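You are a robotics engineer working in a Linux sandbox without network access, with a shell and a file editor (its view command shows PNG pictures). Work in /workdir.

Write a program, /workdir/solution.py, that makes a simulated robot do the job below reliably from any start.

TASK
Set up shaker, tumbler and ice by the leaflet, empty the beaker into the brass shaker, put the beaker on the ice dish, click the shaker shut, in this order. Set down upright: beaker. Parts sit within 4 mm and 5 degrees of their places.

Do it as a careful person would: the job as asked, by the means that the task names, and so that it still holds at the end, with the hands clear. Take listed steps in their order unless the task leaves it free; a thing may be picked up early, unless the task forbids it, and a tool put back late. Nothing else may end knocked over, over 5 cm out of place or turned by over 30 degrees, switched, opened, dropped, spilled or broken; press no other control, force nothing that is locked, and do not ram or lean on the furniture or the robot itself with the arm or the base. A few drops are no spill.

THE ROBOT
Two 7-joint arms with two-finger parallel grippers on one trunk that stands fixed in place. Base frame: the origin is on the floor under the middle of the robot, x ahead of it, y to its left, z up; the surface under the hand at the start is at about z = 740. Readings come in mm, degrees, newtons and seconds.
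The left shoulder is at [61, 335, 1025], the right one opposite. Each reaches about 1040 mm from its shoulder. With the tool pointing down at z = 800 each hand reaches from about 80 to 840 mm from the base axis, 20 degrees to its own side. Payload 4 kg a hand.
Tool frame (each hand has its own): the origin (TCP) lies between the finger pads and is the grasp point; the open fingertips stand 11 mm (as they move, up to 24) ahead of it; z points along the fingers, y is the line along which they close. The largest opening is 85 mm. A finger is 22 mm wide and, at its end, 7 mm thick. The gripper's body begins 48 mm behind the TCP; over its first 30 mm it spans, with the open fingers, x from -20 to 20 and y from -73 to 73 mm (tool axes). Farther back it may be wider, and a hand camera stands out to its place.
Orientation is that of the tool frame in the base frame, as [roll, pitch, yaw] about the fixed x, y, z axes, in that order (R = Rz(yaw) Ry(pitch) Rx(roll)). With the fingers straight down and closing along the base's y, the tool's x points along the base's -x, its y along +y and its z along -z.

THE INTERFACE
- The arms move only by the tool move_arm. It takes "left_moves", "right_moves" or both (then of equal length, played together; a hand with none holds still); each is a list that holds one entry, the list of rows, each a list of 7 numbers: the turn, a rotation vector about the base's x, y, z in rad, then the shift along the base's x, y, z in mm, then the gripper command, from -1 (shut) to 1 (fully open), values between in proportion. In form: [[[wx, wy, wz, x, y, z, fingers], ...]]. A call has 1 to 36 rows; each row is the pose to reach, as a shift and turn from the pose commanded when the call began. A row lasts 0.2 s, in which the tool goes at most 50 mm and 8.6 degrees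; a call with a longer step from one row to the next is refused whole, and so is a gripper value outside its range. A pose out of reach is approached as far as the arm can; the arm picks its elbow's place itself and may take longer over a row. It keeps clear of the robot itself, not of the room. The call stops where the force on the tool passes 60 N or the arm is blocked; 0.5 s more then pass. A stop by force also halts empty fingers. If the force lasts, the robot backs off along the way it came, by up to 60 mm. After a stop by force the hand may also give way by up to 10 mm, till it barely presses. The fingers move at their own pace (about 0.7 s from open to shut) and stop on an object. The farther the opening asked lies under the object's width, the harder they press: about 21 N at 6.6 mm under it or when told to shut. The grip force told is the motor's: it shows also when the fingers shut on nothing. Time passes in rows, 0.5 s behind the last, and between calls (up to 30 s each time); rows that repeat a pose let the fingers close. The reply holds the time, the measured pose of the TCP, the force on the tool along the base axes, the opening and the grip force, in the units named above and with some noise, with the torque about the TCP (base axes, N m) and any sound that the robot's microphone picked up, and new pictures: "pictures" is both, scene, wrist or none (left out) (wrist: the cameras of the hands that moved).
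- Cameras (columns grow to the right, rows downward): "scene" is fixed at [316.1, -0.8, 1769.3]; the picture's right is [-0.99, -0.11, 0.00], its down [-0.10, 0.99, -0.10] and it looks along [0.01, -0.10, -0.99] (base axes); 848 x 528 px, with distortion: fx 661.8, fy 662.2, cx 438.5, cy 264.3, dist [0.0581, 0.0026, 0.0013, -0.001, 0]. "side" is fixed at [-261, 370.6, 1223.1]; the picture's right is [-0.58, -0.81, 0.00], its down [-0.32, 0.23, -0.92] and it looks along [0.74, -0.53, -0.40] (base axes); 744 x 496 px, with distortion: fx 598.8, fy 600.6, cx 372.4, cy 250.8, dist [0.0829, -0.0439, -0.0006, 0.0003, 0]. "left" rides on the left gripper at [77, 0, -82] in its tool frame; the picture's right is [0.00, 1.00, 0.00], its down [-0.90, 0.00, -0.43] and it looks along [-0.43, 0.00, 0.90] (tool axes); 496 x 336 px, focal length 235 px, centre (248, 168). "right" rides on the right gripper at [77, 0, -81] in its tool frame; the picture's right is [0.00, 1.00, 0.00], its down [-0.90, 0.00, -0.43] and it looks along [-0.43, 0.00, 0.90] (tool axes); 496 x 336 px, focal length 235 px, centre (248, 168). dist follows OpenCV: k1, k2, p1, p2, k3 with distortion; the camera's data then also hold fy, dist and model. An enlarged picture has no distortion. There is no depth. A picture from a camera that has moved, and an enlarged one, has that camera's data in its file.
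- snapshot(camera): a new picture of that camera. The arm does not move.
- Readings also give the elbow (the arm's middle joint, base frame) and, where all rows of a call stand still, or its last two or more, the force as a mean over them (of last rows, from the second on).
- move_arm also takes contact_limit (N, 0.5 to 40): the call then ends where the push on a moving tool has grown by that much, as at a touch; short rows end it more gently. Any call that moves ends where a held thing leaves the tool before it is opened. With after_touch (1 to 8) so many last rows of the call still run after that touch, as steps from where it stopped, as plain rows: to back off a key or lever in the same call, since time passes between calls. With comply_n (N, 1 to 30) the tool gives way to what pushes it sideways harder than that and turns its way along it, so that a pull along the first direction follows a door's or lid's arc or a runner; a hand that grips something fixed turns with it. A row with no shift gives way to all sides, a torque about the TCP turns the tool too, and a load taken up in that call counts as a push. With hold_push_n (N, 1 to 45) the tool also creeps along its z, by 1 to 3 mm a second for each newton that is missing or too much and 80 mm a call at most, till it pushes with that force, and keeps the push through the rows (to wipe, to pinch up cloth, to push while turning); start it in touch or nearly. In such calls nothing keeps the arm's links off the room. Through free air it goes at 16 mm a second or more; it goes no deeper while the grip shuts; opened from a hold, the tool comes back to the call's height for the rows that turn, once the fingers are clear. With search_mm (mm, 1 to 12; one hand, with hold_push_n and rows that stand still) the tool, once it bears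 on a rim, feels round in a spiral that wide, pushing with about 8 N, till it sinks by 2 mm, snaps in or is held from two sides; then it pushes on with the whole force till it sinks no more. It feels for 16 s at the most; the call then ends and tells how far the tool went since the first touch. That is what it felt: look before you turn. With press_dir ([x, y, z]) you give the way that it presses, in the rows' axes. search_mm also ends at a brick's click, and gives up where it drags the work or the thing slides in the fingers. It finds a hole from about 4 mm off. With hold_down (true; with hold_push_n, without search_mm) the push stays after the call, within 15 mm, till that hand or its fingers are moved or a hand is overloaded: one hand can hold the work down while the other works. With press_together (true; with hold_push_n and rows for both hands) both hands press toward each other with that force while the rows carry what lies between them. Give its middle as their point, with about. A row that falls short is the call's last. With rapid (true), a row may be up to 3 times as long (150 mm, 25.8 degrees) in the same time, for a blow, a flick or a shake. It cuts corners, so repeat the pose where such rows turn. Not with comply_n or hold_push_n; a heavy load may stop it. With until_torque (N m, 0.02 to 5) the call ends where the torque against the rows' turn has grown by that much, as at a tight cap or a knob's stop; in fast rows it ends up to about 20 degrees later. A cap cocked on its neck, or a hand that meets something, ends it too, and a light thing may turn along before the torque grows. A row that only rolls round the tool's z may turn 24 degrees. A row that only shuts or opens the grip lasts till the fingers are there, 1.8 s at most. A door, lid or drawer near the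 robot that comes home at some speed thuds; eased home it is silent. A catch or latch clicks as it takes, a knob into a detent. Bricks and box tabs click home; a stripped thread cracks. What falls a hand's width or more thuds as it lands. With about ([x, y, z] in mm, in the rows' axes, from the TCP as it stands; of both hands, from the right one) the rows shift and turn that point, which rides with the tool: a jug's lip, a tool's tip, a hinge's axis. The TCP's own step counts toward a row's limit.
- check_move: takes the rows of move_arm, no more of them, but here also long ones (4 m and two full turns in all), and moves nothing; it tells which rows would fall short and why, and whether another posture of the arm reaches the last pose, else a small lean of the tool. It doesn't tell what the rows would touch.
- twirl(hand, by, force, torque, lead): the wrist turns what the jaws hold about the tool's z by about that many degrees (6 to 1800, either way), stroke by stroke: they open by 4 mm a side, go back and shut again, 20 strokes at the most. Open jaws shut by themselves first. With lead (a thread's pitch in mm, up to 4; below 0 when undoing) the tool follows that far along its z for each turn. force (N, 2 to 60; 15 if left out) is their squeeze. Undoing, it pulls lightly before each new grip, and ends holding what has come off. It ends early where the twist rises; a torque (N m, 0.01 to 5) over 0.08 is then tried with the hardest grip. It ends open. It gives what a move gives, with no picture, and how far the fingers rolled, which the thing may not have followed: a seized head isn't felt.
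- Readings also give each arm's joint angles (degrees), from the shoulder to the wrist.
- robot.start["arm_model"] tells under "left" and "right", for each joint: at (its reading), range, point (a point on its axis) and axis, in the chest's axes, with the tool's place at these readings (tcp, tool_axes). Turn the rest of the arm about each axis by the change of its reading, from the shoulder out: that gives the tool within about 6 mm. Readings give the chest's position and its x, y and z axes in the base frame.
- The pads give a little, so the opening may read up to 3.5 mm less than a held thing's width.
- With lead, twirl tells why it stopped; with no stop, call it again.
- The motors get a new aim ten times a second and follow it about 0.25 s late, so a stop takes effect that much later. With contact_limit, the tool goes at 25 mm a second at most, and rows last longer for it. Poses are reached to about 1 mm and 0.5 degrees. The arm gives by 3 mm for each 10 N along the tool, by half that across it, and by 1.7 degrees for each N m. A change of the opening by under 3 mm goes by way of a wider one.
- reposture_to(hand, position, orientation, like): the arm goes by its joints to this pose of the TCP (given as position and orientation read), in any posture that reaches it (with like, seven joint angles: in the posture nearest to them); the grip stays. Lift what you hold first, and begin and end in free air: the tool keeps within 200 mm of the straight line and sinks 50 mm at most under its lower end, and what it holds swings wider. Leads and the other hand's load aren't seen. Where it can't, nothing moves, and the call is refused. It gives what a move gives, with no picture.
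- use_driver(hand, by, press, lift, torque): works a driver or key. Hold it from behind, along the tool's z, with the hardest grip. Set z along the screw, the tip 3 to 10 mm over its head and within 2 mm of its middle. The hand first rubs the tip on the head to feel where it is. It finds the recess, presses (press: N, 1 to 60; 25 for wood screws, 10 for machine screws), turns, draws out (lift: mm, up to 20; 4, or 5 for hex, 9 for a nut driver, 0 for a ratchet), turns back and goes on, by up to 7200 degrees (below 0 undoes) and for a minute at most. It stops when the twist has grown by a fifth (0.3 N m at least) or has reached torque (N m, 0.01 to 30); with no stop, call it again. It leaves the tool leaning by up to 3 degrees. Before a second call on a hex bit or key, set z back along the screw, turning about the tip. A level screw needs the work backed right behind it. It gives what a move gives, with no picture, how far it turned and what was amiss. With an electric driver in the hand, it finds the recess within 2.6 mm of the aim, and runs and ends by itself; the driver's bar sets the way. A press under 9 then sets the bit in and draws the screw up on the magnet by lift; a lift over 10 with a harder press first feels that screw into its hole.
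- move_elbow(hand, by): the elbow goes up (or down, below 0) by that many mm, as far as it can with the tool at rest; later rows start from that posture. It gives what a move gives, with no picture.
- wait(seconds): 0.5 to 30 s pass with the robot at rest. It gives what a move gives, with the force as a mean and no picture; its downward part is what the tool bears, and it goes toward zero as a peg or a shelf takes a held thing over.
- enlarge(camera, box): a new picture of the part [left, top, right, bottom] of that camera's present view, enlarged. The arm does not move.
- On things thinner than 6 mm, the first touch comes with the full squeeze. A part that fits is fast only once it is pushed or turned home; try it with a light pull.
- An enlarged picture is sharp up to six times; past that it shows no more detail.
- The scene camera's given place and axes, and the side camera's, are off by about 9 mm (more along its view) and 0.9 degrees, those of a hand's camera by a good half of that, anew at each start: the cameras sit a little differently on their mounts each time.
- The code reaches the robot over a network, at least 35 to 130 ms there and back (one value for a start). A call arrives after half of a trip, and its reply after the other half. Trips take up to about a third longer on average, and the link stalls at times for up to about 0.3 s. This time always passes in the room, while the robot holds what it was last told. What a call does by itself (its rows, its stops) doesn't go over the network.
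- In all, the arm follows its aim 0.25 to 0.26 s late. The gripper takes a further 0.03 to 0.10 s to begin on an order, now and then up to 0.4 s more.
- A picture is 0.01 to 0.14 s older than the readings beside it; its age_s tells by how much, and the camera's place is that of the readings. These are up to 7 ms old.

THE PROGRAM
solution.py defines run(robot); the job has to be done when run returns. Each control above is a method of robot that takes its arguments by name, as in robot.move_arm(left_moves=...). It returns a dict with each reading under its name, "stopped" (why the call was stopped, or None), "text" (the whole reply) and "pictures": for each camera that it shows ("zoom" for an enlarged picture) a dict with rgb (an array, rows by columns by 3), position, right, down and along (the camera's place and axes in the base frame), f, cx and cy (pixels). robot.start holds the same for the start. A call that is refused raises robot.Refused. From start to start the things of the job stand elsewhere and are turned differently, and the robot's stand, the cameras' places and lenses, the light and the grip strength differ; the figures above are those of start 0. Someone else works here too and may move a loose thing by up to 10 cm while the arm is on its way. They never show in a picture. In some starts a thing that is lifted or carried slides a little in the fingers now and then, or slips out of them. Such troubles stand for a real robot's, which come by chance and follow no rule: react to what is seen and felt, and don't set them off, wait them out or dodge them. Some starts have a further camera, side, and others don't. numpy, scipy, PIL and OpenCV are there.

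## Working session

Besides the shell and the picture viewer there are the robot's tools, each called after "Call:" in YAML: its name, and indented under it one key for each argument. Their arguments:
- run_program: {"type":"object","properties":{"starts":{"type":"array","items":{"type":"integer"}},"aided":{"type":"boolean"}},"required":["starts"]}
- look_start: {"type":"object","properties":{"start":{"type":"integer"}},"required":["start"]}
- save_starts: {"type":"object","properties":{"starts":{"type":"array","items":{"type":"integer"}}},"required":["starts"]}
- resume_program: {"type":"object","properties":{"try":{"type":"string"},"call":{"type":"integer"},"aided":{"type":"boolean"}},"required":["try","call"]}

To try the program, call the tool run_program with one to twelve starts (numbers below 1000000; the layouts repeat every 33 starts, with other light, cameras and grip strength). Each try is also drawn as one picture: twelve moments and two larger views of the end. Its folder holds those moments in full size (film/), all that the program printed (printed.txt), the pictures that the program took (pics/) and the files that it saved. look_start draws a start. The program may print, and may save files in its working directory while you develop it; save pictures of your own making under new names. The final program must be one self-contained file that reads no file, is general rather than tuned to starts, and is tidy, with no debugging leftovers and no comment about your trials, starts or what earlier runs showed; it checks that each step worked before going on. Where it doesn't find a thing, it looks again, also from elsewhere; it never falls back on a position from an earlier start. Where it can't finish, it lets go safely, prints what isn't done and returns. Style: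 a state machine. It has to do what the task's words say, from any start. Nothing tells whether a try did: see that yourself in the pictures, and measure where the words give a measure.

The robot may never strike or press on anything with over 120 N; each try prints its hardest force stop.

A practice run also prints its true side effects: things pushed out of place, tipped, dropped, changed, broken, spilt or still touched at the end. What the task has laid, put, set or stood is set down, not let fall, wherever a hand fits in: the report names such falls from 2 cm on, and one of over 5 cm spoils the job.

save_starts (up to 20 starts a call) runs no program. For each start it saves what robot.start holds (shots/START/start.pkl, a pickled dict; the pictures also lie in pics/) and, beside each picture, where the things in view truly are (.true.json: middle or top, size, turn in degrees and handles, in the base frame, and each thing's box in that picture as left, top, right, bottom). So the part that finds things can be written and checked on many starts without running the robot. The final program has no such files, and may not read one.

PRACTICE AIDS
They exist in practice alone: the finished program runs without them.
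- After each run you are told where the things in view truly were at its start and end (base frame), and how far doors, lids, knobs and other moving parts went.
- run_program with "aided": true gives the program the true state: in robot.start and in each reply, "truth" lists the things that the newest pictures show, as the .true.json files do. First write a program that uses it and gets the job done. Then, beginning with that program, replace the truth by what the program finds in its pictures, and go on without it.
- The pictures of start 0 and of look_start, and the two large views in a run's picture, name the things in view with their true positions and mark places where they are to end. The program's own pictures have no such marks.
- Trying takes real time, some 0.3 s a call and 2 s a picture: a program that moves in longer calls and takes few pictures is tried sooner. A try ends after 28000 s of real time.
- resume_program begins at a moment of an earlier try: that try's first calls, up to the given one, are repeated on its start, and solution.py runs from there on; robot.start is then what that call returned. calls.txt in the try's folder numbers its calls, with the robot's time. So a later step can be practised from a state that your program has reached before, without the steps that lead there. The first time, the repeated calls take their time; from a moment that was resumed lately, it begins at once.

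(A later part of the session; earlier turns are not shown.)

Call:
run_program:
  starts: [421,422,423,424,425,426,427]

```text
start 421: the program ran to its end; ended at 509 s after 349 calls; force stops 0; side effects: none; picture: runs/068_start421/film.png
truly, at the start (base frame, mm): brass shaker middle [634.0, -19.0, 777.0], turned 84.0 degrees; low tumbler middle [421.0, -274.0, 786.0], turned -10.0 degrees; big ice cube middle [405.0, 170.0, 772.0], turned -3.0 degrees; big ice cube middle [405.0, 108.0, 772.0], turned 4.0 degrees; big ice cube middle [405.0, 46.0, 772.0], turned -1.0 degrees; beaker middle [607.0, 189.0, 796.0], turned 149.0 degrees; ice dish middle [405.0, 108.0, 754.0], turned -90.0 degrees; strainer insert middle [550.0, -459.0, 762.0], turned 50.0 degrees; domed shaker lid middle [334.0, -95.0, 775.0], turned -10.0 degrees; shaker cap middle [610.0, -202.0, 752.0], turned -74.0 degrees; slate stand middle [468.0, -120.0, 760.0], turned -90.0 degrees; shaker board middle [468.0, -120.0, 745.0], turned -90.0 degrees
truly, at the end (base frame, mm): brass shaker middle [470.0, -71.0, 817.0], turned -134.0 degrees; low tumbler middle [468.0, -173.0, 794.0], turned -11.0 degrees; big ice cube middle [469.0, -173.0, 784.0], turned 0.0 degrees; big ice cube middle [469.0, -71.0, 817.0], turned 0.0 degrees; big ice cube middle [470.0, -68.0, 780.0], turned 0.0 degrees; beaker middle [406.0, 105.0, 810.0], turned 134.0 degrees; ice dish middle [405.0, 108.0, 754.0], turned -90.0 degrees; strainer insert middle [470.0, -71.0, 882.0], turned 59.0 degrees; domed shaker lid middle [470.0, -71.0, 896.0], turned -11.0 degrees; shaker cap middle [470.0, -71.0, 919.0], turned -74.0 degrees
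Done: the shaker in the large well
Done: the tumbler in the small well
Done: the first cube in the shaker
Done: the second cube in the shaker
Done: the third cube in the tumbler
Done: the ice dish lying level
Done: the beaker emptied into the shaker and stood on the dish
Done: the strainer in the shaker
Done: the lid clicked on
Done: the cap clicked on
The job is done.

start 422: the program ran to its end; ended at 559 s after 363 calls; force stops 0; side effects: none; picture: runs/068_start422/film.png
truly, at the start (base frame, mm): brass shaker middle [518.0, 187.0, 799.0], turned 82.0 degrees; low tumbler middle [493.0, -10.0, 782.0], turned -94.0 degrees; big ice cube middle [304.0, 320.0, 776.0], turned -3.0 degrees; big ice cube middle [304.0, 258.0, 776.0], turned 5.0 degrees; big ice cube middle [344.0, 222.0, 772.0], turned 10.0 degrees; beaker middle [459.0, 327.0, 806.0], turned 151.0 degrees; ice dish middle [332.0, 271.0, 754.0], turned -89.0 degrees; strainer insert middle [412.0, -310.0, 761.0], turned -112.0 degrees; domed shaker lid middle [230.0, -120.0, 775.0], turned -178.0 degrees; shaker cap middle [504.0, -134.0, 752.0], turned 12.0 degrees; slate stand middle [368.0, 30.0, 760.0], turned -90.0 degrees; shaker board middle [368.0, 30.0, 745.0], turned -90.0 degrees; leaflet middle [721.0, 40.0, 873.0], turned -81.0 degrees
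truly, at the end (base frame, mm): brass shaker middle [370.0, 78.0, 817.0], turned 84.0 degrees; low tumbler middle [368.0, -23.0, 794.0], turned -110.0 degrees; big ice cube middle [368.0, 81.0, 780.0], turned 0.0 degrees; big ice cube middle [370.0, -23.0, 784.0], turned 3.0 degrees; big ice cube middle [371.0, 78.0, 817.0], turned 0.0 degrees; beaker middle [332.0, 270.0, 810.0], turned 152.0 degrees; ice dish middle [332.0, 271.0, 754.0], turned -89.0 degrees; strainer insert middle [370.0, 79.0, 882.0], turned -100.0 degrees; domed shaker lid middle [370.0, 78.0, 896.0], turned 165.0 degrees; shaker cap middle [370.0, 78.0, 919.0], turned 12.0 degrees
Done: the shaker in the large well
Done: the tumbler in the small well
Done: the first cube in the shaker
Done: the second cube in the shaker
Done: the third cube in the tumbler
Done: the ice dish lying level
Done: the beaker emptied into the shaker and stood on the dish
Done: the strainer in the shaker
Done: the lid clicked on
Done: the cap clicked on
The job is done.

start 423: the program ran to its end; ended at 542 s after 365 calls; force stops 0; side effects: none; picture: runs/068_start423/film.png
truly, at the start (base frame, mm): brass shaker middle [593.0, 106.0, 809.0], turned -20.0 degrees; low tumbler middle [641.0, -156.0, 782.0], turned -12.0 degrees; big ice cube middle [455.0, 220.0, 772.0], turned -3.0 degrees; big ice cube middle [455.0, 158.0, 772.0], turned 4.0 degrees; big ice cube middle [455.0, 96.0, 772.0], turned -1.0 degrees; beaker middle [651.0, 241.0, 796.0], turned 28.0 degrees; ice dish middle [455.0, 158.0, 754.0], turned -90.0 degrees; strainer insert middle [577.0, -445.0, 753.0], turned 155.0 degrees; domed shaker lid middle [648.0, -20.0, 776.0], turned 90.0 degrees; shaker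 cap middle [568.0, -291.0, 762.0], turned -81.0 degrees; slate stand middle [518.0, -70.0, 760.0], turned -90.0 degrees; shaker board middle [518.0, -70.0, 745.0], turned -90.0 degrees
truly, at the end (base frame, mm): brass shaker middle [519.0, -23.0, 817.0], turned -35.0 degrees; low tumbler middle [518.0, -125.0, 794.0], turned -33.0 degrees; big ice cube middle [518.0, -23.0, 817.0], turned -1.0 degrees; big ice cube middle [518.0, -124.0, 784.0], turned 0.0 degrees; big ice cube middle [519.0, -22.0, 780.0], turned 0.0 degrees; beaker middle [456.0, 157.0, 810.0], turned 31.0 degrees; ice dish middle [455.0, 158.0, 754.0], turned -90.0 degrees; strainer insert middle [518.0, -22.0, 882.0], turned 153.0 degrees; domed shaker lid middle [519.0, -23.0, 896.0], turned 94.0 degrees; shaker cap middle [519.0, -23.0, 919.0], turned -81.0 degrees
Done: the shaker in the large well
Done: the tumbler in the small well
Done: the first cube in the shaker
Done: the second cube in the shaker
Done: the third cube in the tumbler
Done: the ice dish lying level
Done: the beaker emptied into the shaker and stood on the dish
Done: the strainer in the shaker
Trouble: stopped in row 1 (right hand): the held thing left the tool; the commanded pose is now the measured one
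Done: the lid clicked on
Done: the cap clicked on
The job is done.

start 424: the program ran to its end; ended at 567 s after 390 calls; force stops 0; side effects: none; picture: runs/068_start424/film.png
truly, at the start (base frame, mm): brass shaker middle [535.0, 116.0, 809.0], turned -94.0 degrees; low tumbler middle [594.0, -235.0, 782.0], turned -5.0 degrees; big ice cube middle [405.0, 220.0, 772.0], turned -3.0 degrees; big ice cube middle [419.0, 162.0, 772.0], turned 8.0 degrees; big ice cube middle [404.0, 97.0, 776.0], turned -2.0 degrees; beaker middle [609.0, 223.0, 796.0], turned 67.0 degrees; ice dish middle [423.0, 169.0, 754.0], turned 97.0 degrees; strainer insert middle [564.0, -378.0, 763.0], turned -6.0 degrees; domed shaker lid middle [330.0, -143.0, 775.0], turned 123.0 degrees; shaker cap middle [404.0, -408.0, 759.0], turned -172.0 degrees
truly, at the end (base frame, mm): brass shaker middle [470.0, -20.0, 817.0], turned -94.0 degrees; low tumbler middle [467.0, -123.0, 794.0], turned -23.0 degrees; big ice cube middle [467.0, -122.0, 784.0], turned 0.0 degrees; big ice cube middle [468.0, -20.0, 817.0], turned -2.0 degrees; big ice cube middle [470.0, -18.0, 780.0], turned 0.0 degrees; beaker middle [422.0, 167.0, 810.0], turned 43.0 degrees; ice dish middle [423.0, 169.0, 754.0], turned 97.0 degrees; strainer insert middle [469.0, -20.0, 882.0], turned -12.0 degrees; domed shaker lid middle [470.0, -20.0, 896.0], turned 121.0 degrees; shaker cap middle [470.0, -20.0, 919.0], turned 177.0 degrees
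Done: the shaker in the large well
Done: the tumbler in the small well
Done: the first cube in the shaker
Done: the second cube in the shaker
Done: the third cube in the tumbler
Done: the ice dish lying level
Done: the beaker emptied into the shaker and stood on the dish
Done: the strainer in the shaker
Done: the lid clicked on
Trouble: the cap is not where it was
Done: the cap clicked on
The job is done.

start 425: the program ran to its end; ended at 629 s after 448 calls; force stops 0; side effects: none; picture: runs/068_start425/film.png
truly, at the start (base frame, mm): brass shaker middle [612.0, 2.0, 777.0], turned 116.0 degrees; low tumbler middle [516.0, -258.0, 786.0], turned 176.0 degrees; big ice cube middle [356.0, 124.0, 768.0], turned 2.0 degrees; big ice cube middle [358.0, 84.0, 768.0], turned -8.0 degrees; big ice cube middle [363.0, 25.0, 772.0], turned -31.0 degrees; beaker middle [512.0, 153.0, 806.0], turned 148.0 degrees; ice dish middle [342.0, 18.0, 754.0], turned -5.0 degrees; strainer insert middle [453.0, -515.0, 760.0], turned -106.0 degrees; domed shaker lid middle [280.0, -324.0, 775.0], turned 82.0 degrees; shaker cap middle [297.0, -225.0, 758.0], turned -147.0 degrees; slate stand middle [418.0, -170.0, 760.0], turned -90.0 degrees; shaker board middle [418.0, -170.0, 745.0], turned -90.0 degrees
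truly, at the end (base frame, mm): brass shaker middle [419.0, -123.0, 817.0], turned 53.0 degrees; low tumbler middle [419.0, -224.0, 794.0], turned 131.0 degrees; big ice cube middle [419.0, -122.0, 817.0], turned -1.0 degrees; big ice cube middle [420.0, -224.0, 784.0], turned 0.0 degrees; big ice cube middle [419.0, -124.0, 780.0], turned 0.0 degrees; beaker middle [342.0, 18.0, 810.0], turned 128.0 degrees; ice dish middle [342.0, 18.0, 754.0], turned -5.0 degrees; strainer insert middle [419.0, -123.0, 882.0], turned -109.0 degrees; domed shaker lid middle [419.0, -123.0, 896.0], turned 90.0 degrees; shaker cap middle [419.0, -123.0, 919.0], turned 169.0 degrees
Done: the shaker in the large well
Done: the tumbler in the small well
Done: the first cube in the shaker
Done: the second cube in the shaker
Done: the third cube in the tumbler
Done: the ice dish lying level
Done: the beaker emptied into the shaker and stood on the dish
Done: the strainer in the shaker
Trouble: the lid slipped out of the fingers
Done: the lid clicked on
Done: the cap clicked on
The job is done.

start 426: the program ran to its end; ended at 523 s after 352 calls; force stops 0; side effects: none; picture: runs/068_start426/film.png
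truly, at the start (base frame, mm): brass shaker middle [799.0, 102.0, 796.0], turned 87.0 degrees; low tumbler middle [748.0, -45.0, 781.0], turned 164.0 degrees; big ice cube middle [555.0, 270.0, 772.0], turned -3.0 degrees; big ice cube middle [555.0, 208.0, 772.0], turned 4.0 degrees; big ice cube middle [555.0, 146.0, 772.0], turned -1.0 degrees; beaker middle [716.0, 275.0, 806.0], turned 79.0 degrees; ice dish middle [555.0, 208.0, 754.0], turned -90.0 degrees; strainer insert middle [760.0, -289.0, 754.0], turned 161.0 degrees; domed shaker lid middle [480.0, -304.0, 775.0], turned -103.0 degrees; shaker cap middle [645.0, -392.0, 752.0], turned -87.0 degrees
truly, at the end (base frame, mm): brass shaker middle [620.0, 27.0, 817.0], turned 93.0 degrees; low tumbler middle [619.0, -74.0, 794.0], turned -153.0 degrees; big ice cube middle [619.0, 28.0, 780.0], turned 0.0 degrees; big ice cube middle [620.0, 27.0, 817.0], turned 0.0 degrees; big ice cube middle [618.0, -74.0, 784.0], turned 0.0 degrees; beaker middle [555.0, 208.0, 810.0], turned 79.0 degrees; ice dish middle [555.0, 208.0, 754.0], turned -90.0 degrees; strainer insert middle [620.0, 28.0, 882.0], turned 169.0 degrees; domed shaker lid middle [620.0, 27.0, 898.0], turned -120.0 degrees; shaker cap middle [620.0, 27.0, 920.0], turned -87.0 degrees
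Done: the shaker in the large well
Done: the tumbler in the small well
Done: the first cube in the shaker
Done: the second cube in the shaker
Done: the third cube in the tumbler
Done: the ice dish lying level
Done: the beaker emptied into the shaker and stood on the dish
Done: the strainer in the shaker
Done: the lid clicked on
Done: the cap clicked on
The job is done.

start 427: the program ran to its end; ended at 550 s after 360 calls; force stops 0; side effects: none; picture: runs/068_start427/film.png
truly, at the start (base frame, mm): brass shaker middle [410.0, 186.0, 809.0], turned -177.0 degrees; low tumbler middle [446.0, -191.0, 786.0], turned -36.0 degrees; big ice cube middle [305.0, 270.0, 772.0], turned -3.0 degrees; big ice cube middle [305.0, 208.0, 772.0], turned 4.0 degrees; big ice cube middle [305.0, 146.0, 772.0], turned -1.0 degrees; beaker middle [415.0, 360.0, 796.0], turned -12.0 degrees; ice dish middle [305.0, 208.0, 754.0], turned -90.0 degrees; strainer insert middle [346.0, -387.0, 754.0], turned 91.0 degrees; domed shaker lid middle [233.0, -56.0, 775.0], turned 156.0 degrees; shaker cap middle [459.0, -304.0, 762.0], turned 89.0 degrees; slate stand middle [368.0, -20.0, 760.0], turned -90.0 degrees; shaker board middle [368.0, -20.0, 745.0], turned -90.0 degrees; leaflet middle [718.0, 10.0, 873.0], turned -94.0 degrees
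truly, at the end (base frame, mm): brass shaker middle [368.0, 30.0, 817.0], turned -177.0 degrees; low tumbler middle [367.0, -73.0, 794.0], turned -35.0 degrees; big ice cube middle [367.0, -74.0, 784.0], turned 0.0 degrees; big ice cube middle [369.0, 29.0, 817.0], turned 0.0 degrees; big ice cube middle [368.0, 30.0, 780.0], turned -1.0 degrees; beaker middle [304.0, 207.0, 810.0], turned -42.0 degrees; ice dish middle [305.0, 208.0, 754.0], turned -90.0 degrees; strainer insert middle [368.0, 30.0, 882.0], turned 76.0 degrees; domed shaker lid middle [368.0, 30.0, 896.0], turned 155.0 degrees; shaker cap middle [368.0, 30.0, 919.0], turned 88.0 degrees
Done: the shaker in the large well
Done: the tumbler in the small well
Done: the first cube in the shaker
Done: the second cube in the shaker
Done: the third cube in the tumbler
Done: the ice dish lying level
Done: the beaker emptied into the shaker and stood on the dish
Done: the strainer in the shaker
Done: the lid clicked on
Done: the cap clicked on
The job is done.
```

```bash
cd /workdir && ls runs/068_start426 runs/068_start426/film && tail -75 runs/068_start426/calls.txt | cut -c1-260; ls -d runs/*start404*
```

```text
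runs/068_start426:
calls.txt
film
film.png
pics
printed.txt
solution.py

runs/068_start426/film:
00_0s.png
01_36s.png
02_56s.png
03_96s.png
04_123s.png
05_159s.png
06_191s.png
07_239s.png
08_286s.png
09_359s.png
10_425s.png
11_523s.png
278 402.0 s move_arm
279 402.3 s check_move
280 403.9 s move_arm
281 404.0 s enlarge
282 404.3 s check_move
283 407.3 s move_arm
284 407.4 s enlarge
285 408.6 s check_move
286 413.0 s move_arm
287 413.1 s enlarge
288 413.9 s move_arm
289 416.8 s move_arm
290 418.5 s move_arm
291 420.1 s move_arm
292 420.2 s enlarge
293 420.8 s check_move
294 424.8 s move_arm
295 424.9 s enlarge
296 425.2 s enlarge
297 427.1 s move_arm
298 428.3 s move_arm
299 429.9 s move_arm
300 431.0 s move_arm
301 433.1 s move_arm
302 433.3 s check_move
303 436.3 s move_arm
304 436.4 s enlarge
305 436.6 s check_move
306 439.7 s move_arm
307 439.8 s enlarge
308 440.0 s check_move
309 442.3 s move_arm
310 443.8 s move_arm
311 449.1 s move_arm
312 450.8 s move_arm
313 452.1 s move_arm
314 457.5 s move_arm
315 459.3 s move_arm
316 460.3 s check_move
317 464.4 s move_arm
318 464.4 s enlarge
319 465.3 s move_arm
320 468.3 s move_arm
321 470.0 s move_arm
322 471.6 s move_arm
323 471.7 s enlarge
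324 472.1 s check_move
325 473.2 s move_arm
326 474.2 s move_arm
327 477.8 s move_arm
328 477.9 s enlarge
329 478.2 s enlarge
330 480.0 s move_arm
331 481.2 s move_arm
332 485.7 s move_arm
333 486.7 s move_arm
334 488.7 s move_arm
335 488.9 s check_move
336 492.3 s move_arm
337 492.4 s enlarge
338 492.6 s check_move
339 495.7 s move_arm
340 495.8 s enlarge
341 496.0 s check_move
342 498.4 s move_arm
343 499.9 s move_arm
344 505.1 s move_arm
345 506.7 s move_arm
346 508.1 s move_arm
347 513.3 s move_arm
348 515.0 s move_arm
349 517.8 s move_arm
350 521.2 s reposture_to
351 521.4 s check_move
352 523.1 s move_arm
runs/054_start404
runs/055_start404
runs/057_start404
```

View /workdir/runs/068_start426/film.png

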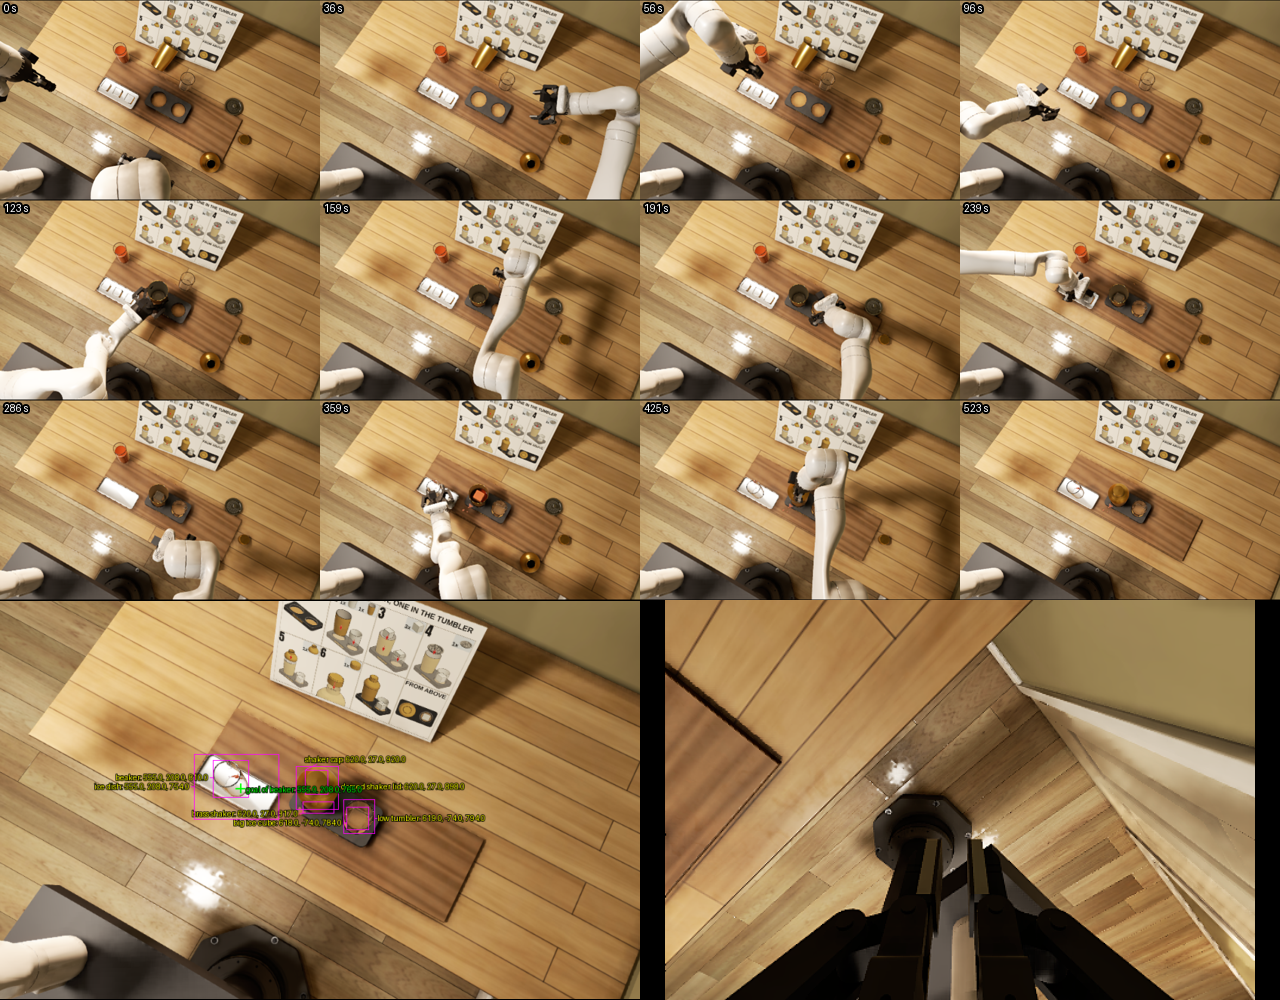

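```bash
cd /workdir; wc -l src/*.py
```

```text
Beaker goal follows the dish (centre of its floor). Truth 'yaw' of a tilted shaker is not its axis azimuth. Shaker inside is dark grey.
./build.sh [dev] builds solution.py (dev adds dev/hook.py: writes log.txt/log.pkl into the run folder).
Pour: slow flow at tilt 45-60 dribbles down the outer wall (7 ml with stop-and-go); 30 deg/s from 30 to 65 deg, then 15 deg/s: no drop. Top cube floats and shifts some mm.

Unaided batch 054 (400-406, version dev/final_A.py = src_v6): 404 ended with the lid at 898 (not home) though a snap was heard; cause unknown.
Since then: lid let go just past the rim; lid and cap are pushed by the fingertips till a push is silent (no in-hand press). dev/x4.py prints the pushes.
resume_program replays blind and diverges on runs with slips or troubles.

Unaided batch 058 (407-413, dev/final_B.py = src_v7): 5 ok; 410 ice 5-6 mm off the axis (moved at/after the strainer, cause unknown); 412 beaker 8 mm off (dish end against the stand).
final_C (= src_v8) adds fit_dish/DishEnds. Aided 062: 7/7. Repeating lid/cap let-downs and pushes (063, 066) never moved the ice over 1 mm a call. Fresh starts: >= 414.
   124 src/00_head.py
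   198 src/10_arm.py
   242 src/20_view.py
   328 src/30_shapes.py
   352 src/40_find.py
   183 src/50_plan.py
   292 src/60_hand.py
   571 src/70_job.py
  2290 total
```

```bash
cd /workdir && cat src/70_job.py | sed -n 1,330p
```

```text
# ---------------------------------------------------------------- the job

class Step:
    """Putting a thing of some kind on or in a base; steps of one stage may be done in any order.

    The seat is where its foot belongs in the base's frame, and rim how far above that the foot may catch.
    The fingertips go at most depth below a vessel's rim. A part that clicks has to be pushed home.
    A stacked cube glances off the lower one unless it is held quite level.
    """

    def __init__(self, stage, words, kind, base, seat, rim, depth=None, clicks=False, stacked=False):
        self.stage, self.words, self.kind, self.base, self.seat = stage, words, kind, base, Pose(seat)
        self.rim, self.depth, self.clicks, self.stacked = rim, depth, clicks, stacked
        self.with_dish = "dish" in (kind, base)


STEPS = (
    Step(1, "the shaker in the large well", "shaker", "stand", [Stand.WELLS["shaker"][0], 0, Stand.FLOOR], 12),
    Step(1, "the tumbler in the small well", "tumbler", "stand", [Stand.WELLS["tumbler"][0], 0, Stand.FLOOR], 12),
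    Step(2, "the first cube in the shaker", "cube", "shaker", [0, 0, 3.5], 63, depth=35),
    Step(3, "the second cube in the shaker", "cube", "shaker", [0, 0, 40.5], 63, depth=35, stacked=True),
    Step(4, "the third cube in the tumbler", "cube", "tumbler", [0, 0, 8], 25, depth=0),
    Step(5, "the ice dish lying level", "dish", "board", [0, 0, 0], 5),
    Step(6, "the beaker emptied into the shaker and stood on the dish", "beaker", "dish", [0, 0, Dish.FLOOR], 5),
    Step(7, "the strainer in the shaker", "strainer", "shaker", [0, 0, 110.5], 8),
    Step(8, "the lid clicked on", "lid", "shaker", [0, 0, 109], 9, clicks=True),
    Step(9, "the cap clicked on", "cap", "lid", [0, 0, 40], 18, clicks=True),
)
CUBES = ("cube 1", "cube 2", "cube 3")
NAMES = ("leaflet", "dish", "shaker", "beaker", "lid", "strainer", "tumbler", "cap") + CUBES
TRIES = 8
ICE_PLAY = 9.0
FINGER_REACH = 70.0
PUSHES = (23, 23, 28, 32)

# By how much a held thing stands farther out towards the camera than its outline makes it seem.
SEEN_SHORT = {"cube": 0.7, "strainer": 0.4, "lid": 0.7}

# Where to try after landing on a rim, as distance and direction from the hand's heading.
NUDGES = [size * level(a) for size, a in [(0, 0), *product((1.6, 3.2), (0, 180)), *product((1.6, 3), (60, 240, 120, 300)),
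                                          (4.8, 0), (4.8, 180)]]

# Viewpoints are (heading, lean, distance). Those over the table come after a place,
# given from the stand and out to the hand's own side.
OVER_THE_TABLE = (((20, 310), 80, 15, 390), ((-50, 220), 0, 0, 390), ((100, 260), 0, 25, 400))
OVER_IT_AGAIN = (((-90, 340), 30, 10, 340), ((130, 340), 60, 25, 340),
                 ((130, 110), -20, 25, 340), ((-90, 110), -40, 20, 340))
ROUND_THE_STAND = ((-80, 42, 300), (0, 32, 300), (80, 15, 300))
ROUND_A_PLACE = ((70, 0, 280), (0, 35, 280), (-70, 30, 280))
FROM_ABOVE = ((0, 11.3, 240),)
FROM_TWO_SIDES = ((40, 32, 230), (-40, 32, 230))


def level_gap(a, b):
    return float(np.linalg.norm((a - b)[:2]))


class Job:
    """The state machine: each state is a method that returns the next state."""

    def __init__(self, robot):
        self.link, self.scene = Link(robot), Scene()
        self.left, self.right = (Hand(self.link, side, self.scene) for side in HANDS)
        self.hand = self.right
        self.steps, self.placed = list(STEPS), []
        self.views, self.region, self.last_seen = [], None, None
        self.tries = self.looks = self.misses = self.slides = self.clicks_before = 0
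        self.name = self.grip = self.target = self.yaw = self.origin = None
        self.setting_aside = self.seated = False

    def run(self):
        state = self.survey
        while state:
            try:
                state = state()
            except (Trouble, self.link.robot.Refused) as trouble:
                last_resort = {self.give_up: self.finish, self.finish: None}
                state = last_resort.get(state, self.retry(trouble, self.recover))

    def retry(self, why, state):
        """That state, as long as there are tries left for the step."""
        print(f"Trouble: {why}")
        self.tries += 1
        return state if self.tries < TRIES else self.give_up

    @property
    def step(self):
        return self.steps[0]

    @property
    def clicked(self):
        return self.step.clicks and self.link.clicks > self.clicks_before

    def use(self, hand):
        """Makes it the working hand, with the other one out of its way."""
        (self.right if hand is self.left else self.left).park()
        self.hand = hand
        return hand

    def nearer_hand(self, point):
        return self.use(self.left if point[1] > self.scene["stand"].pose.p[1] else self.right)

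    # finding the things

    def set_stand(self, pose):
        """The board and the wall go by the stand; till all things are found, room is left for them round it."""
        wall = self.left.arm.wall = self.right.arm.wall = pose.p[1] - Wall.FROM_STAND
        poses = {"stand": pose, "board": pose.at_height(TABLE), "unseen": pose.at_height(TABLE),
                 "wall": Pose([0, wall - SHAPES["wall"].half[1], 0])}
        self.scene.things.update((kind, Thing(kind, poses[kind])) for kind in poses)

    def over_the_table(self, hand, viewpoints):
        views, middle = [], self.scene["stand"].pose.p
        for (ahead, out), heading, lean, distance in viewpoints:
            hand.look_from(middle + [ahead, out * hand.arm.sign, 10], heading * hand.arm.sign, lean, distance)
            views.append(hand.view(hand.wide_picture(), 7))
        return views

    def survey(self):
        """Looks over the table with each hand, and sets each hand's camera right by the stand."""
        known, self.views = self.views + [self.left.first_view, self.right.first_view], []
        self.set_stand(max((guess_stand([view]) for view in known), key=lambda guess: guess[0])[1])
        self.scene.things["leaflet"] = Thing("leaflet", Pose(self.scene["board"].pose.p + [200, 0, 0]))
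        for hand in (self.right, self.left):
            self.use(hand)
            views = self.over_the_table(hand, OVER_THE_TABLE)
            views += hand.look_round(self.scene["stand"].centre, ROUND_THE_STAND)
            self.views += views
            self.set_stand(hand.calibrate(views, self.scene["stand"].pose))
        del self.scene.things["leaflet"]
        self.region = (self.scene["stand"].pose.p + [50, 0, 0], np.array([290, 480]))
        return self.take_stock

    def take_stock(self):
        """Finds in the newest views whatever is missing."""
        things, search = self.scene.things, Search(self.views, *self.region)
        things.pop("unseen", None)
        missing = [name for name in NAMES if name not in things]
        for kind in dict.fromkeys(map(kind_of, missing)):
            names = [name for name in missing if kind_of(name) == kind]
            if kind == "cube" and "dish" in things and self.looks == 0:
                search = Search(self.views, things["dish"].centre, 200)
            lost = self.name in names and self.last_seen is not None
            hints = [self.last_seen, Pose(self.last_seen.p), self.origin or self.last_seen] if lost else []
            found = search.find(kind, self.scene.others(), hints)
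            if lost and kind not in ("cube", "dish") and level_gap(self.last_seen.p, self.target.pose.p) < 60:
                found = sorted(found + [self.seen_at_target(self.views)], key=lambda thing: -thing.score)
            sure = (0.15 if kind == "leaflet" else 0.36) * (1 - 0.08 * self.looks)
            things.update((name, thing) for name, thing in zip(names, found) if thing.score > sure)
        if any(name not in things for name in NAMES):
            return self.look_again
        self.looks, self.last_seen = 0, None
        return self.choose if self.target else self.examine_ice

    def seen_at_target(self, views):
        """The thing in hand as it may lie on its target, out of true."""
        kind = kind_of(self.name)
        pose, hiding = self.target.pose.shifted(5 * UP), opaque(self.scene.others(self.name, *self.placed))
        for reach in (14, 4):
            pose, score = fit_pose(SHAPES[kind], pose, views, reach, hiding)
        seen = Thing(kind, pose)
        seen.score = score * looks_right(seen, views)
        return seen

    def look_again(self):
        """Takes new views: first round the place where a lost thing was, then over the whole table."""
        self.looks += 1
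        if self.looks > 4:
            print("Not found:", ", ".join(name for name in NAMES if name not in self.scene.things))
            return self.give_up
        self.set_stand(self.scene["stand"].pose)
        if self.last_seen is not None and self.looks == 1:
            place = np.append(self.last_seen.p[:2], np.clip(self.last_seen.p[2], TABLE + 25, TABLE + 80))
            self.views, self.region = self.nearer_hand(place).look_round(place, ROUND_A_PLACE), (place, 190)
            self.forget_what_has_moved(place)
            return self.take_stock
        viewpoints = OVER_THE_TABLE if self.looks == 3 else OVER_IT_AGAIN
        for hand in (self.hand, self.right if self.hand is self.left else self.left):
            self.views = self.views[-9:] + self.over_the_table(self.use(hand), viewpoints)
        self.region = (self.scene["stand"].pose.p + [50, 0, 0], np.array([290, 540]))
        return self.take_stock

    def forget_what_has_moved(self, place):
        """What has moved one thing may have moved its neighbours."""
        for name in self.loose("leaflet"):
            thing = self.scene[name]
            if level_gap(thing.centre, place) < 130:
                seen = fit_resting(thing.kind, thing.pose, self.views, 4, self.scene.others(name, "unseen"))
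                if seen.score < 0.55 * min(thing.score, 0.6):
                    del self.scene.things[name]

    def examine_ice(self):
        """The clear cubes get a closer look, and are sought anew with its help."""
        centres = np.array([self.scene[name].centre for name in CUBES])
        middle = centres.mean(0)
        radius = np.linalg.norm(centres - middle, axis=1).max() + 30
        self.views = self.views + self.nearer_hand(middle).look_round(middle, ROUND_A_PLACE, radius)
        hints = [self.scene.things.pop(name).pose for name in CUBES]
        found = Search(self.views, middle, radius + 100).find("cube", self.scene.others(), hints)
        found = [cube for cube in found if cube.score > 0.34 - 0.03 * self.tries]
        self.scene.things.update(zip(CUBES, found))
        return self.choose if len(found) >= len(CUBES) else self.retry("a cube is not borne out", self.look_again)

    def loose(self, *but):
        """The names of the things that are on the table and not yet at their places."""
        return [name for name in NAMES if name in self.scene.things and name not in (*self.placed, *but)]

    def lose(self, pose):
        """Goes to look for the thing in hand, round the pose where it last was."""
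        self.scene.things.pop(self.name, None)
        self.last_seen, self.seated = pose, False
        return self.look_again

    # one step: choose, approach, grasp, (pour,) carry, let down, release, check, (push home)

    def target_for(self, step):
        base = self.scene[step.base]
        seat = base.pose @ step.seat
        if step.depth is None:
            return Target(seat, step.rim, JUST_PAST_THE_RIM if step.kind == "lid" else TILL_IT_TOUCHES)
        entered = [step.base] + [name for name in self.placed if name in CUBES]
        return Target(seat, step.rim, INTO_A_VESSEL, base.pose.p[2] + base.shape.height - step.depth, entered)

    def choose_grip(self, names, *targets):
        """Chooses one of the things, the hand, the grip and the target; after a failure, chance has a say in it."""
        per_degree = 0.6 if self.step.stacked else -0.4
        ways = [(cost + 0.5 * (hand is not self.hand) + per_degree * self.scene[name].pose.tilt, name, hand, *way)
                for name, hand in product(names, (self.left, self.right))
                for cost, *way in hand.ways_to_take(name, self.scene[name], targets)]
        chance = np.random.default_rng(self.tries).uniform(0, 1.5 * max(0, self.tries - 1), len(ways))
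        for k in np.argsort([way[0] for way in ways] + chance)[:30]:
            _, name, hand, grip, target = ways[k]
            if not self.to_be_poured(name) or hand.could_pour(grip):
                self.name, self.grip, self.target = name, grip, target
                self.use(hand).hold = hold_for(self.scene[name])
                return True
        return False

    def to_be_poured(self, name):
        return name == "beaker" and self.scene.beaker_full and not self.setting_aside

    def choose(self):
        """Chooses the next step, and how to take its thing."""
        if not self.steps:
            return self.finish
        self.name, self.setting_aside, self.seated = None, False, False
        if self.step.kind == "dish":
            return self.choose_for_dish
        for step in [step for step in self.steps if step.stage == self.step.stage]:
            self.steps.insert(0, self.steps.pop(self.steps.index(step)))
            self.target = self.target_for(step)
            names = [name for name in self.loose() if kind_of(name) == step.kind]
            if has_fallen(self.scene[names[0]]):
                return self.retry(f"the {step.kind} has fallen over", self.set_upright)
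            if self.choose_grip(names, self.target):
                return self.approach
        return self.retry(f"there is no room to handle the {self.step.kind}", self.make_room)

    def choose_for_dish(self):
        """The dish stays where it is if it lies firmly; if not, it gets a new look and is shifted a little."""
        self.name, dish = "dish", self.scene["dish"].pose
        firm = dish.tilt < 3 and stays_level(SHAPES["dish"], dish, self.scene.others("dish"), 12)
        place = None if firm or self.tries > 4 else self.scene.free_place("dish", dish)
        self.target, self.seated = Target(place or dish), place is None
        if place is None:
            return self.check
        if self.tries and self.choose_grip(["dish"], self.target):
            return self.approach
        return self.retry("the dish does not lie firmly", self.make_room if self.tries else self.lose(dish))

    def set_upright(self):
        """Stands a fallen thing up at a free place; if no grip does that, it is first laid so that one will."""
        name, self.setting_aside = self.step.kind, True
        fallen = self.scene[name].pose
        place = self.scene.free_place(name, fallen, room=110) or self.scene.free_place(name, fallen)
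        if place is None:
            return self.make_room
        if self.choose_grip([name], Target(place)):
            return self.approach
        laid = [Thing(name, Pose(place.p, tilted(HALF_WAY_TILTS[name], a))) for a in range(0, 360, 45)]
        laid = [Thing(name, grounded(thing, self.scene.others()).shifted(3 * UP)) for thing in laid]
        laid.sort(key=lambda thing: min((way[0] for hand in (self.left, self.right)
                                         for way in hand.ways_to_take(name, thing, [Target(place)])), default=np.inf))
        return self.approach if any(self.choose_grip([name], Target(thing.pose)) for thing in laid) else self.make_room

    def make_room(self):
        """Sets aside the loose thing nearest to the step's thing or its target; failing that, the thing itself."""
        own = next(name for name in self.loose() if kind_of(name) == self.step.kind)
        crowded = np.vstack([pose(SHAPES[self.step.kind].skin()) for pose in (self.scene[own].pose, self.target.pose)])
        gaps = {name: self.scene[name].distance(crowded).min() for name in self.loose("leaflet", "dish", own)}
        self.setting_aside = True
        for name in sorted((name for name in gaps if gaps[name] < 50), key=gaps.get) + [own]:
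            pose = self.scene[name].pose
            place = self.scene.free_place(name, pose)
            if place and (place.gap(pose)[0] > 10 or pose.tilt > 6) and self.choose_grip([name], Target(place)):
                return self.approach
        self.name = own
        return self.lose(self.scene[own].pose)

    def approach(self):
        """Goes over the thing, then nearer, and makes sure each time that it is still there."""
        hand, thing = self.hand, self.scene[self.name]
        hand.arm.opening = hand.hold.opening
        hover = backed_off(thing.pose @ self.grip)
        overhead = raised(hover, thing.centre[2] + thing.size + 35)
        stages = (overhead, hover) if overhead.p[2] > hover.p[2] + 10 and effort(hand.arm, [overhead])[0] < 15 else (hover,)
        for go, pose in zip((hand.travel, hand.move), stages):
            go(pose)
            seen = hand.recognise(thing, self.scene.others(self.name))
            if seen.score < 0.28:
                return self.retry(f"the {self.name} is not where it was", self.lose(thing.pose))
        self.scene.things[self.name] = seen
        return self.choose if seen.pose.gap(thing.pose)[0] > 5 else self.grasp

    def grasp(self):
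        """Closes the hand on the thing and lifts it; for the dish's low rim, the depth is found by touch."""
        hand, arm, thing = self.hand, self.hand.arm, self.scene[self.name]
        pick = arm.allowing_for_sag(thing.pose @ self.grip)
        hand.move(backed_off(pick, STAND_OFF - 12), speed=60)
        if hand.move(pick, contact_limit=3) and arm.pose.gap(pick)[0] > 3:
            raise Trouble(f"the hand met something on the way to the {self.name}")
        if thing.kind == "dish":
            hand.move(backed_off(arm.aim, -10), speed=8, contact_limit=2)
            hand.move(backed_off(arm.pose, 2.5))
        arm.set_fingers(0)
        if abs(arm.width - hand.hold.width) > 5:
            raise Trouble(f"the fingers do not hold the {self.name} as they should")
        self.origin, self.misses = self.scene.things.pop(self.name).pose, 0
```

```bash
cd /workdir && cat src/70_job.py | sed -n 330,575p
```

```text
        self.origin, self.misses = self.scene.things.pop(self.name).pose, 0
        hand.held = Thing(thing.kind, between_pads(arm.pose.inverse() @ thing.pose, self.grip.inverse()))
        if hand.move(arm.aim.shifted(25 * UP), contact_limit=14):
            self.target, self.setting_aside, self.seated = Target(self.origin), True, True
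            hand.move(pick, contact_limit=3)
            raise Trouble(f"the {self.name} is stuck")
        return self.pour if self.to_be_poured(self.name) else self.carry

    def pour(self):
        hand, arm, shaker = self.hand, self.hand.arm, self.scene["shaker"]
        self.measure_held()
        for choice in hand.ways_to_pour(hand.held, arm.aim, arm.joints)[:15]:
            way = pouring_way(shaker, hand.held, *choice)
            if arm.reaches(crossing(raised(arm.aim, way[0].p[2]), way[0], 4) + way):
                break
        else:
            raise Trouble("there is no way to pour from this grip")
        hand.travel(way[0])
        self.measure_held()
        way = pouring_way(shaker, hand.held, *choice)
        if not arm.reaches(way):
            raise Trouble("the arm cannot pour from here")
        try:
            hand.move(*way[:len(TIPS_BEFORE)], speed=80, spin=15, gently=True)
            stopped = arm.play(pouring_way(shaker, hand.held, *choice, TIPS_POURING)) or arm.play(way[-1:] * 10)
            if stopped:
                raise Trouble(stopped)
        finally:
            reached = int(np.argmin([arm.pose.gap(pose)[1] for pose in way]))
            hand.move(*way[reached::-1], speed=120, spin=25, gently=True)
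        if holds_drink(hand.look_at_held(), hand.held):
            raise Trouble("there is still drink in the beaker")
        self.scene.beaker_full = False
        return self.carry

    def setting_pose(self):
        return self.target.tool(self.hand.held.pose @ about_z(self.yaw), self.hand.hold.width)

    def measure_held(self):
        """Looks how the thing sits in the fingers; one that is not seen there is good only for setting aside."""
        view = self.hand.look_at_held()
        if not self.hand.held.score and not self.setting_aside:
            raise Trouble(f"the {self.name} does not sit in the fingers as it should")
        return view

    def carry(self):
        """Brings the thing over its target, and measures both from there."""
        hand, step, things = self.hand, self.step, self.scene.things
        self.measure_held()
        self.yaw = hand.yaw_to_set_down(self.target)
        hand.travel(self.setting_pose().shifted(self.target.lift * UP))
        self.measure_held()
        if self.setting_aside or step.base == "board":
            return self.let_down
        base = things[step.base]
        if step.base != "dish":
            mouth = self.target.pose.at_height(base.pose.p[2] + 0.8 * base.shape.height)
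            things[step.base] = hand.look_past_held(base, mouth.p)
            self.target = self.target_for(step)
        elif self.tries < 2 and not hand.is_over(base):
            del things["dish"]
            raise Trouble("the dish is not where it was")
        return self.let_down

    def let_down(self):
        """Lowers the thing till it touches; where it lands on a rim, it tries again a little to one side."""
        hand, arm, target = self.hand, self.hand.arm, self.target
        place = self.setting_pose()
        nudge = NUDGES[self.misses] - [SEEN_SHORT.get(hand.held.kind, 0), 0, 0]
        place = place.shifted(turn(UP, heading_of(place)) @ nudge)
        last, low_enough = target.descent
        for height, speed in ((target.rim + 13, 25), (target.rim + 4, 15), *last):
            if hand.move(arm.allowing_for_sag(place).shifted(height * UP), speed=speed, spin=10, contact_limit=2.5):
                break
        above = arm.pose.p[2] - place.p[2]
        if above < low_enough or self.misses and (self.setting_aside or self.step.with_dish):
            self.seated = True
            return self.release
        self.misses += 1
        if target.entered or self.misses == len(NUDGES):
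            raise Trouble(f"the {self.name} catches on something above its place")
        hand.move(arm.aim.shifted(12 * UP), speed=40, rest=1)
        self.measure_held()
        return self.let_down

    def release(self):
        hand, arm, target = self.hand, self.hand.arm, self.target
        kind, hand.held = hand.held.kind, None
        self.scene.things[self.name] = Thing(kind, target.pose)
        arm.set_fingers(hand.hold.width + 5 if target.entered else hand.hold.opening)
        hand.move(backed_off(arm.aim), speed=70, rest=1)
        return self.lose(target.pose) if self.setting_aside else self.check

    def check(self):
        """Looks whether the thing is at its place."""
        hand, target = self.hand, self.target
        thing = self.scene.things[self.name] = Thing(self.step.kind, target.pose)
        hand.arm.opening = FULL_OPENING
        if target.entered:
            return self.check_ice
        views = hand.look_round(thing.centre, FROM_TWO_SIDES, 125 if self.step.with_dish else thing.size + 10)
        hiding = opaque(self.scene.others(self.name, *self.placed))
        flat, score = fit_pose(thing.shape, target.pose, views, 5, hiding, LEVEL)
        free = fit_pose(thing.shape, flat, views, 3, hiding)[0]
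        there = score > 0.25 and flat.gap(target.pose)[0] < 4 and angle_between(free.axis, target.pose.axis) < 5
        if there:
            thing.pose, thing.score = flat, score
        if there and self.step.with_dish and self.tries < TRIES - 2:
            there = self.measure_dish(views) and level_gap(thing.pose.p, self.scene["dish"].pose.p) < 3.2
        if not there and not self.clicked:
            return self.retry(f"the {self.name} is not at its place", self.lose(target.pose))
        return self.push_home if self.step.clicks else self.next_step

    def measure_dish(self, views):
        """Gives whether the views show the dish about where it was; if not, it has to be found anew."""
        dish = self.scene["dish"]
        dish.pose, score = fit_dish(dish.pose, views, opaque(self.scene.others()))
        if score < 0.22:
            del self.scene.things["dish"]
        return "dish" in self.scene.things

    def check_ice(self):
        """Looks down into the vessel and measures the cube against its rim."""
        cube, vessel = self.scene[self.name], self.scene[self.step.base]
        mouth = vessel.pose(vessel.shape.height * UP)
        views = self.hand.look_round(cube.centre, FROM_ABOVE, cube.size + 10)
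        guesses = [cube.pose @ Pose([x, y, 0], turn(UP, yaw))
                   for x, y, yaw in product(range(-10, 11, 5), range(-10, 11, 5), range(-36, 37, 18))]
        pose, score = best_fit(fit_pose(CubeFromAbove(37, 37, 37), guess, views, 4, freedom=LEVEL) for guess in guesses)
        if score < 0.33:
            return self.retry(f"the {self.name} is not at its place", self.lose(cube.pose))
        wide = self.hand.close_view(mouth, vessel.shape.radius + 8)
        rim, rim_score = fit_pose(CLOSE_SHAPES[vessel.kind], vessel.pose, [wide], 4, freedom=LEVEL_UNTURNED)
        cube.pose = pose.shifted((vessel.pose.p - rim.p) * (rim_score > 0.33))
        return self.centre_ice if mouth[2] - cube.centre[2] < FINGER_REACH else self.next_step

    def centre_ice(self):
        """Slides the vessel's cubes to its axis by the upper one; a skewed pair is first squared up at the wall."""
        hand, arm, middle = self.hand, self.hand.arm, self.target.pose.p
        upper = self.scene[self.name]
        lower = next(self.scene[name] for name in self.placed if name in CUBES) if self.step.stacked else upper
        low, high = ((cube.pose.p - middle) * [1, 1, 0] for cube in (lower, upper))
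        if max(np.linalg.norm(low), np.linalg.norm(high)) < 2.6 or self.slides == 2:
            return self.next_step
        self.slides += 1
        skewed = np.linalg.norm(high - low) > 3.5
        side = max((level(lower.pose.yaw + a) for a in range(0, 360, 90)), key=lambda side: side @ (low - high))
        ends = [ICE_PLAY * side, np.zeros(3)] if skewed else [(high - low) / 2]
        arm.opening = 0
        top = Pose(middle + high / 3 + (upper.shape.height + fingertip(0)) * UP, tool_axes(heading_of(arm.aim)))
        hand.travel(top.shifted(70 * UP))
        hand.move(arm.allowing_for_sag(top).shifted(6 * UP), contact_limit=3)
        hand.move(arm.aim.shifted(-10 * UP), speed=5, contact_limit=2)
        start = arm.pose.p - high
        for end in ends:
            arm.move(arm.aim.shifted((start + end - arm.pose.p) * [1, 1, 0]), speed=5, hold_push_n=2.5)
        lower.pose = lower.pose.shifted(-low if skewed else ends[0] - high)
        hand.move(arm.aim.shifted(8 * UP), speed=15)
        hand.move(arm.aim.shifted(70 * UP), speed=70)
        return self.check

    def push_home(self):
        """Presses on the part's top with the fingertips; it is home once it has clicked and a further push is silent."""
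        hand, arm, thing = self.hand, self.hand.arm, self.scene[self.name]
        arm.opening = 32 if thing.kind == "lid" else 12
        top = Pose(thing.pose.p + (thing.shape.height + fingertip(arm.opening)) * UP, tool_axes(arm.outward(thing.centre)))
        hand.travel(top.shifted(30 * UP))
        for force in PUSHES:
            hand.move(arm.allowing_for_sag(top).shifted(8 * UP), contact_limit=3)
            over, clicks = arm.aim, self.link.clicks
            hand.move(over.shifted(-40 * UP), speed=6, contact_limit=force)
            hand.move(over.shifted(22 * UP), speed=40, rest=1)
            if self.clicked and self.link.clicks == clicks:
                return self.next_step
        return self.retry(f"the {self.name} does not click home", self.lose(thing.pose))

    def next_step(self):
        print("Done:", self.steps.pop(0).words)
        self.placed.append(self.name)
        self.name, self.origin, self.clicks_before = None, None, self.link.clicks
        self.tries = self.slides = 0
        return self.choose

    # when something went wrong, and the end

    def recover(self):
        """Gets the hand clear, and goes on from wherever the thing is now."""
        hand, arm = self.hand, self.hand.arm
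        if self.region is None:
            return self.survey
        if hand.holds:
            if self.seated:
                return self.release
            arm.move(raised(arm.aim, min(arm.aim.p[2] + 40, TABLE + 240)), speed=60)
            return self.set_aside
        if hand.held:
            self.scene.things[self.name], hand.held = Thing(hand.held.kind, arm.pose @ hand.held.pose), None
        if arm.opening < 1 and arm.width > 3:
            arm.set_fingers(arm.width + 16)
        if arm.pose.p[2] < TABLE + 200:
            arm.move(backed_off(arm.aim), speed=70)
        arm.opening = FULL_OPENING
        if self.name not in self.scene.things:
            return self.look_again
        thing = self.scene[self.name]
        in_vessel = self.target.entered and level_gap(thing.centre, self.target.pose.p) < 25
        return self.check if (self.seated or in_vessel or self.clicked) and not self.setting_aside else self.lose(thing.pose)

    def set_aside(self):
        """Heads for a free, level place, to take the thing anew from there."""
        place = self.scene.free_place(self.name, self.origin, 150, 30)
        self.target, self.setting_aside, self.misses = Target(place or self.origin), True, 0
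        return self.carry

    def give_up(self):
        """Sets down what is held, at a free place or else right below, and lets go."""
        hand, arm = self.hand, self.hand.arm
        try:
            if hand.holds and not self.seated:
                for state in (self.set_aside, self.carry, self.let_down):
                    state()
        except (Trouble, self.link.robot.Refused) as trouble:
            print(f"Trouble: {trouble}")
        if hand.holds and not self.seated:
            arm.move(arm.aim.at_height(TABLE), speed=25, contact_limit=4)
        if arm.opening < 1:
            hand.held = None
            arm.set_fingers(arm.width + 16)
            arm.move(backed_off(arm.aim), speed=70)
        return self.finish

    def finish(self):
        for hand in (self.hand, self.left, self.right):
            try:
                hand.park()
            except (Trouble, self.link.robot.Refused):
                hand.arm.move(raised(hand.arm.aim, TABLE + 300))
        print("Not done: " + "; ".join(step.words for step in self.steps) if self.steps else "The job is done.")


def run(robot):
    Job(robot).run()
```

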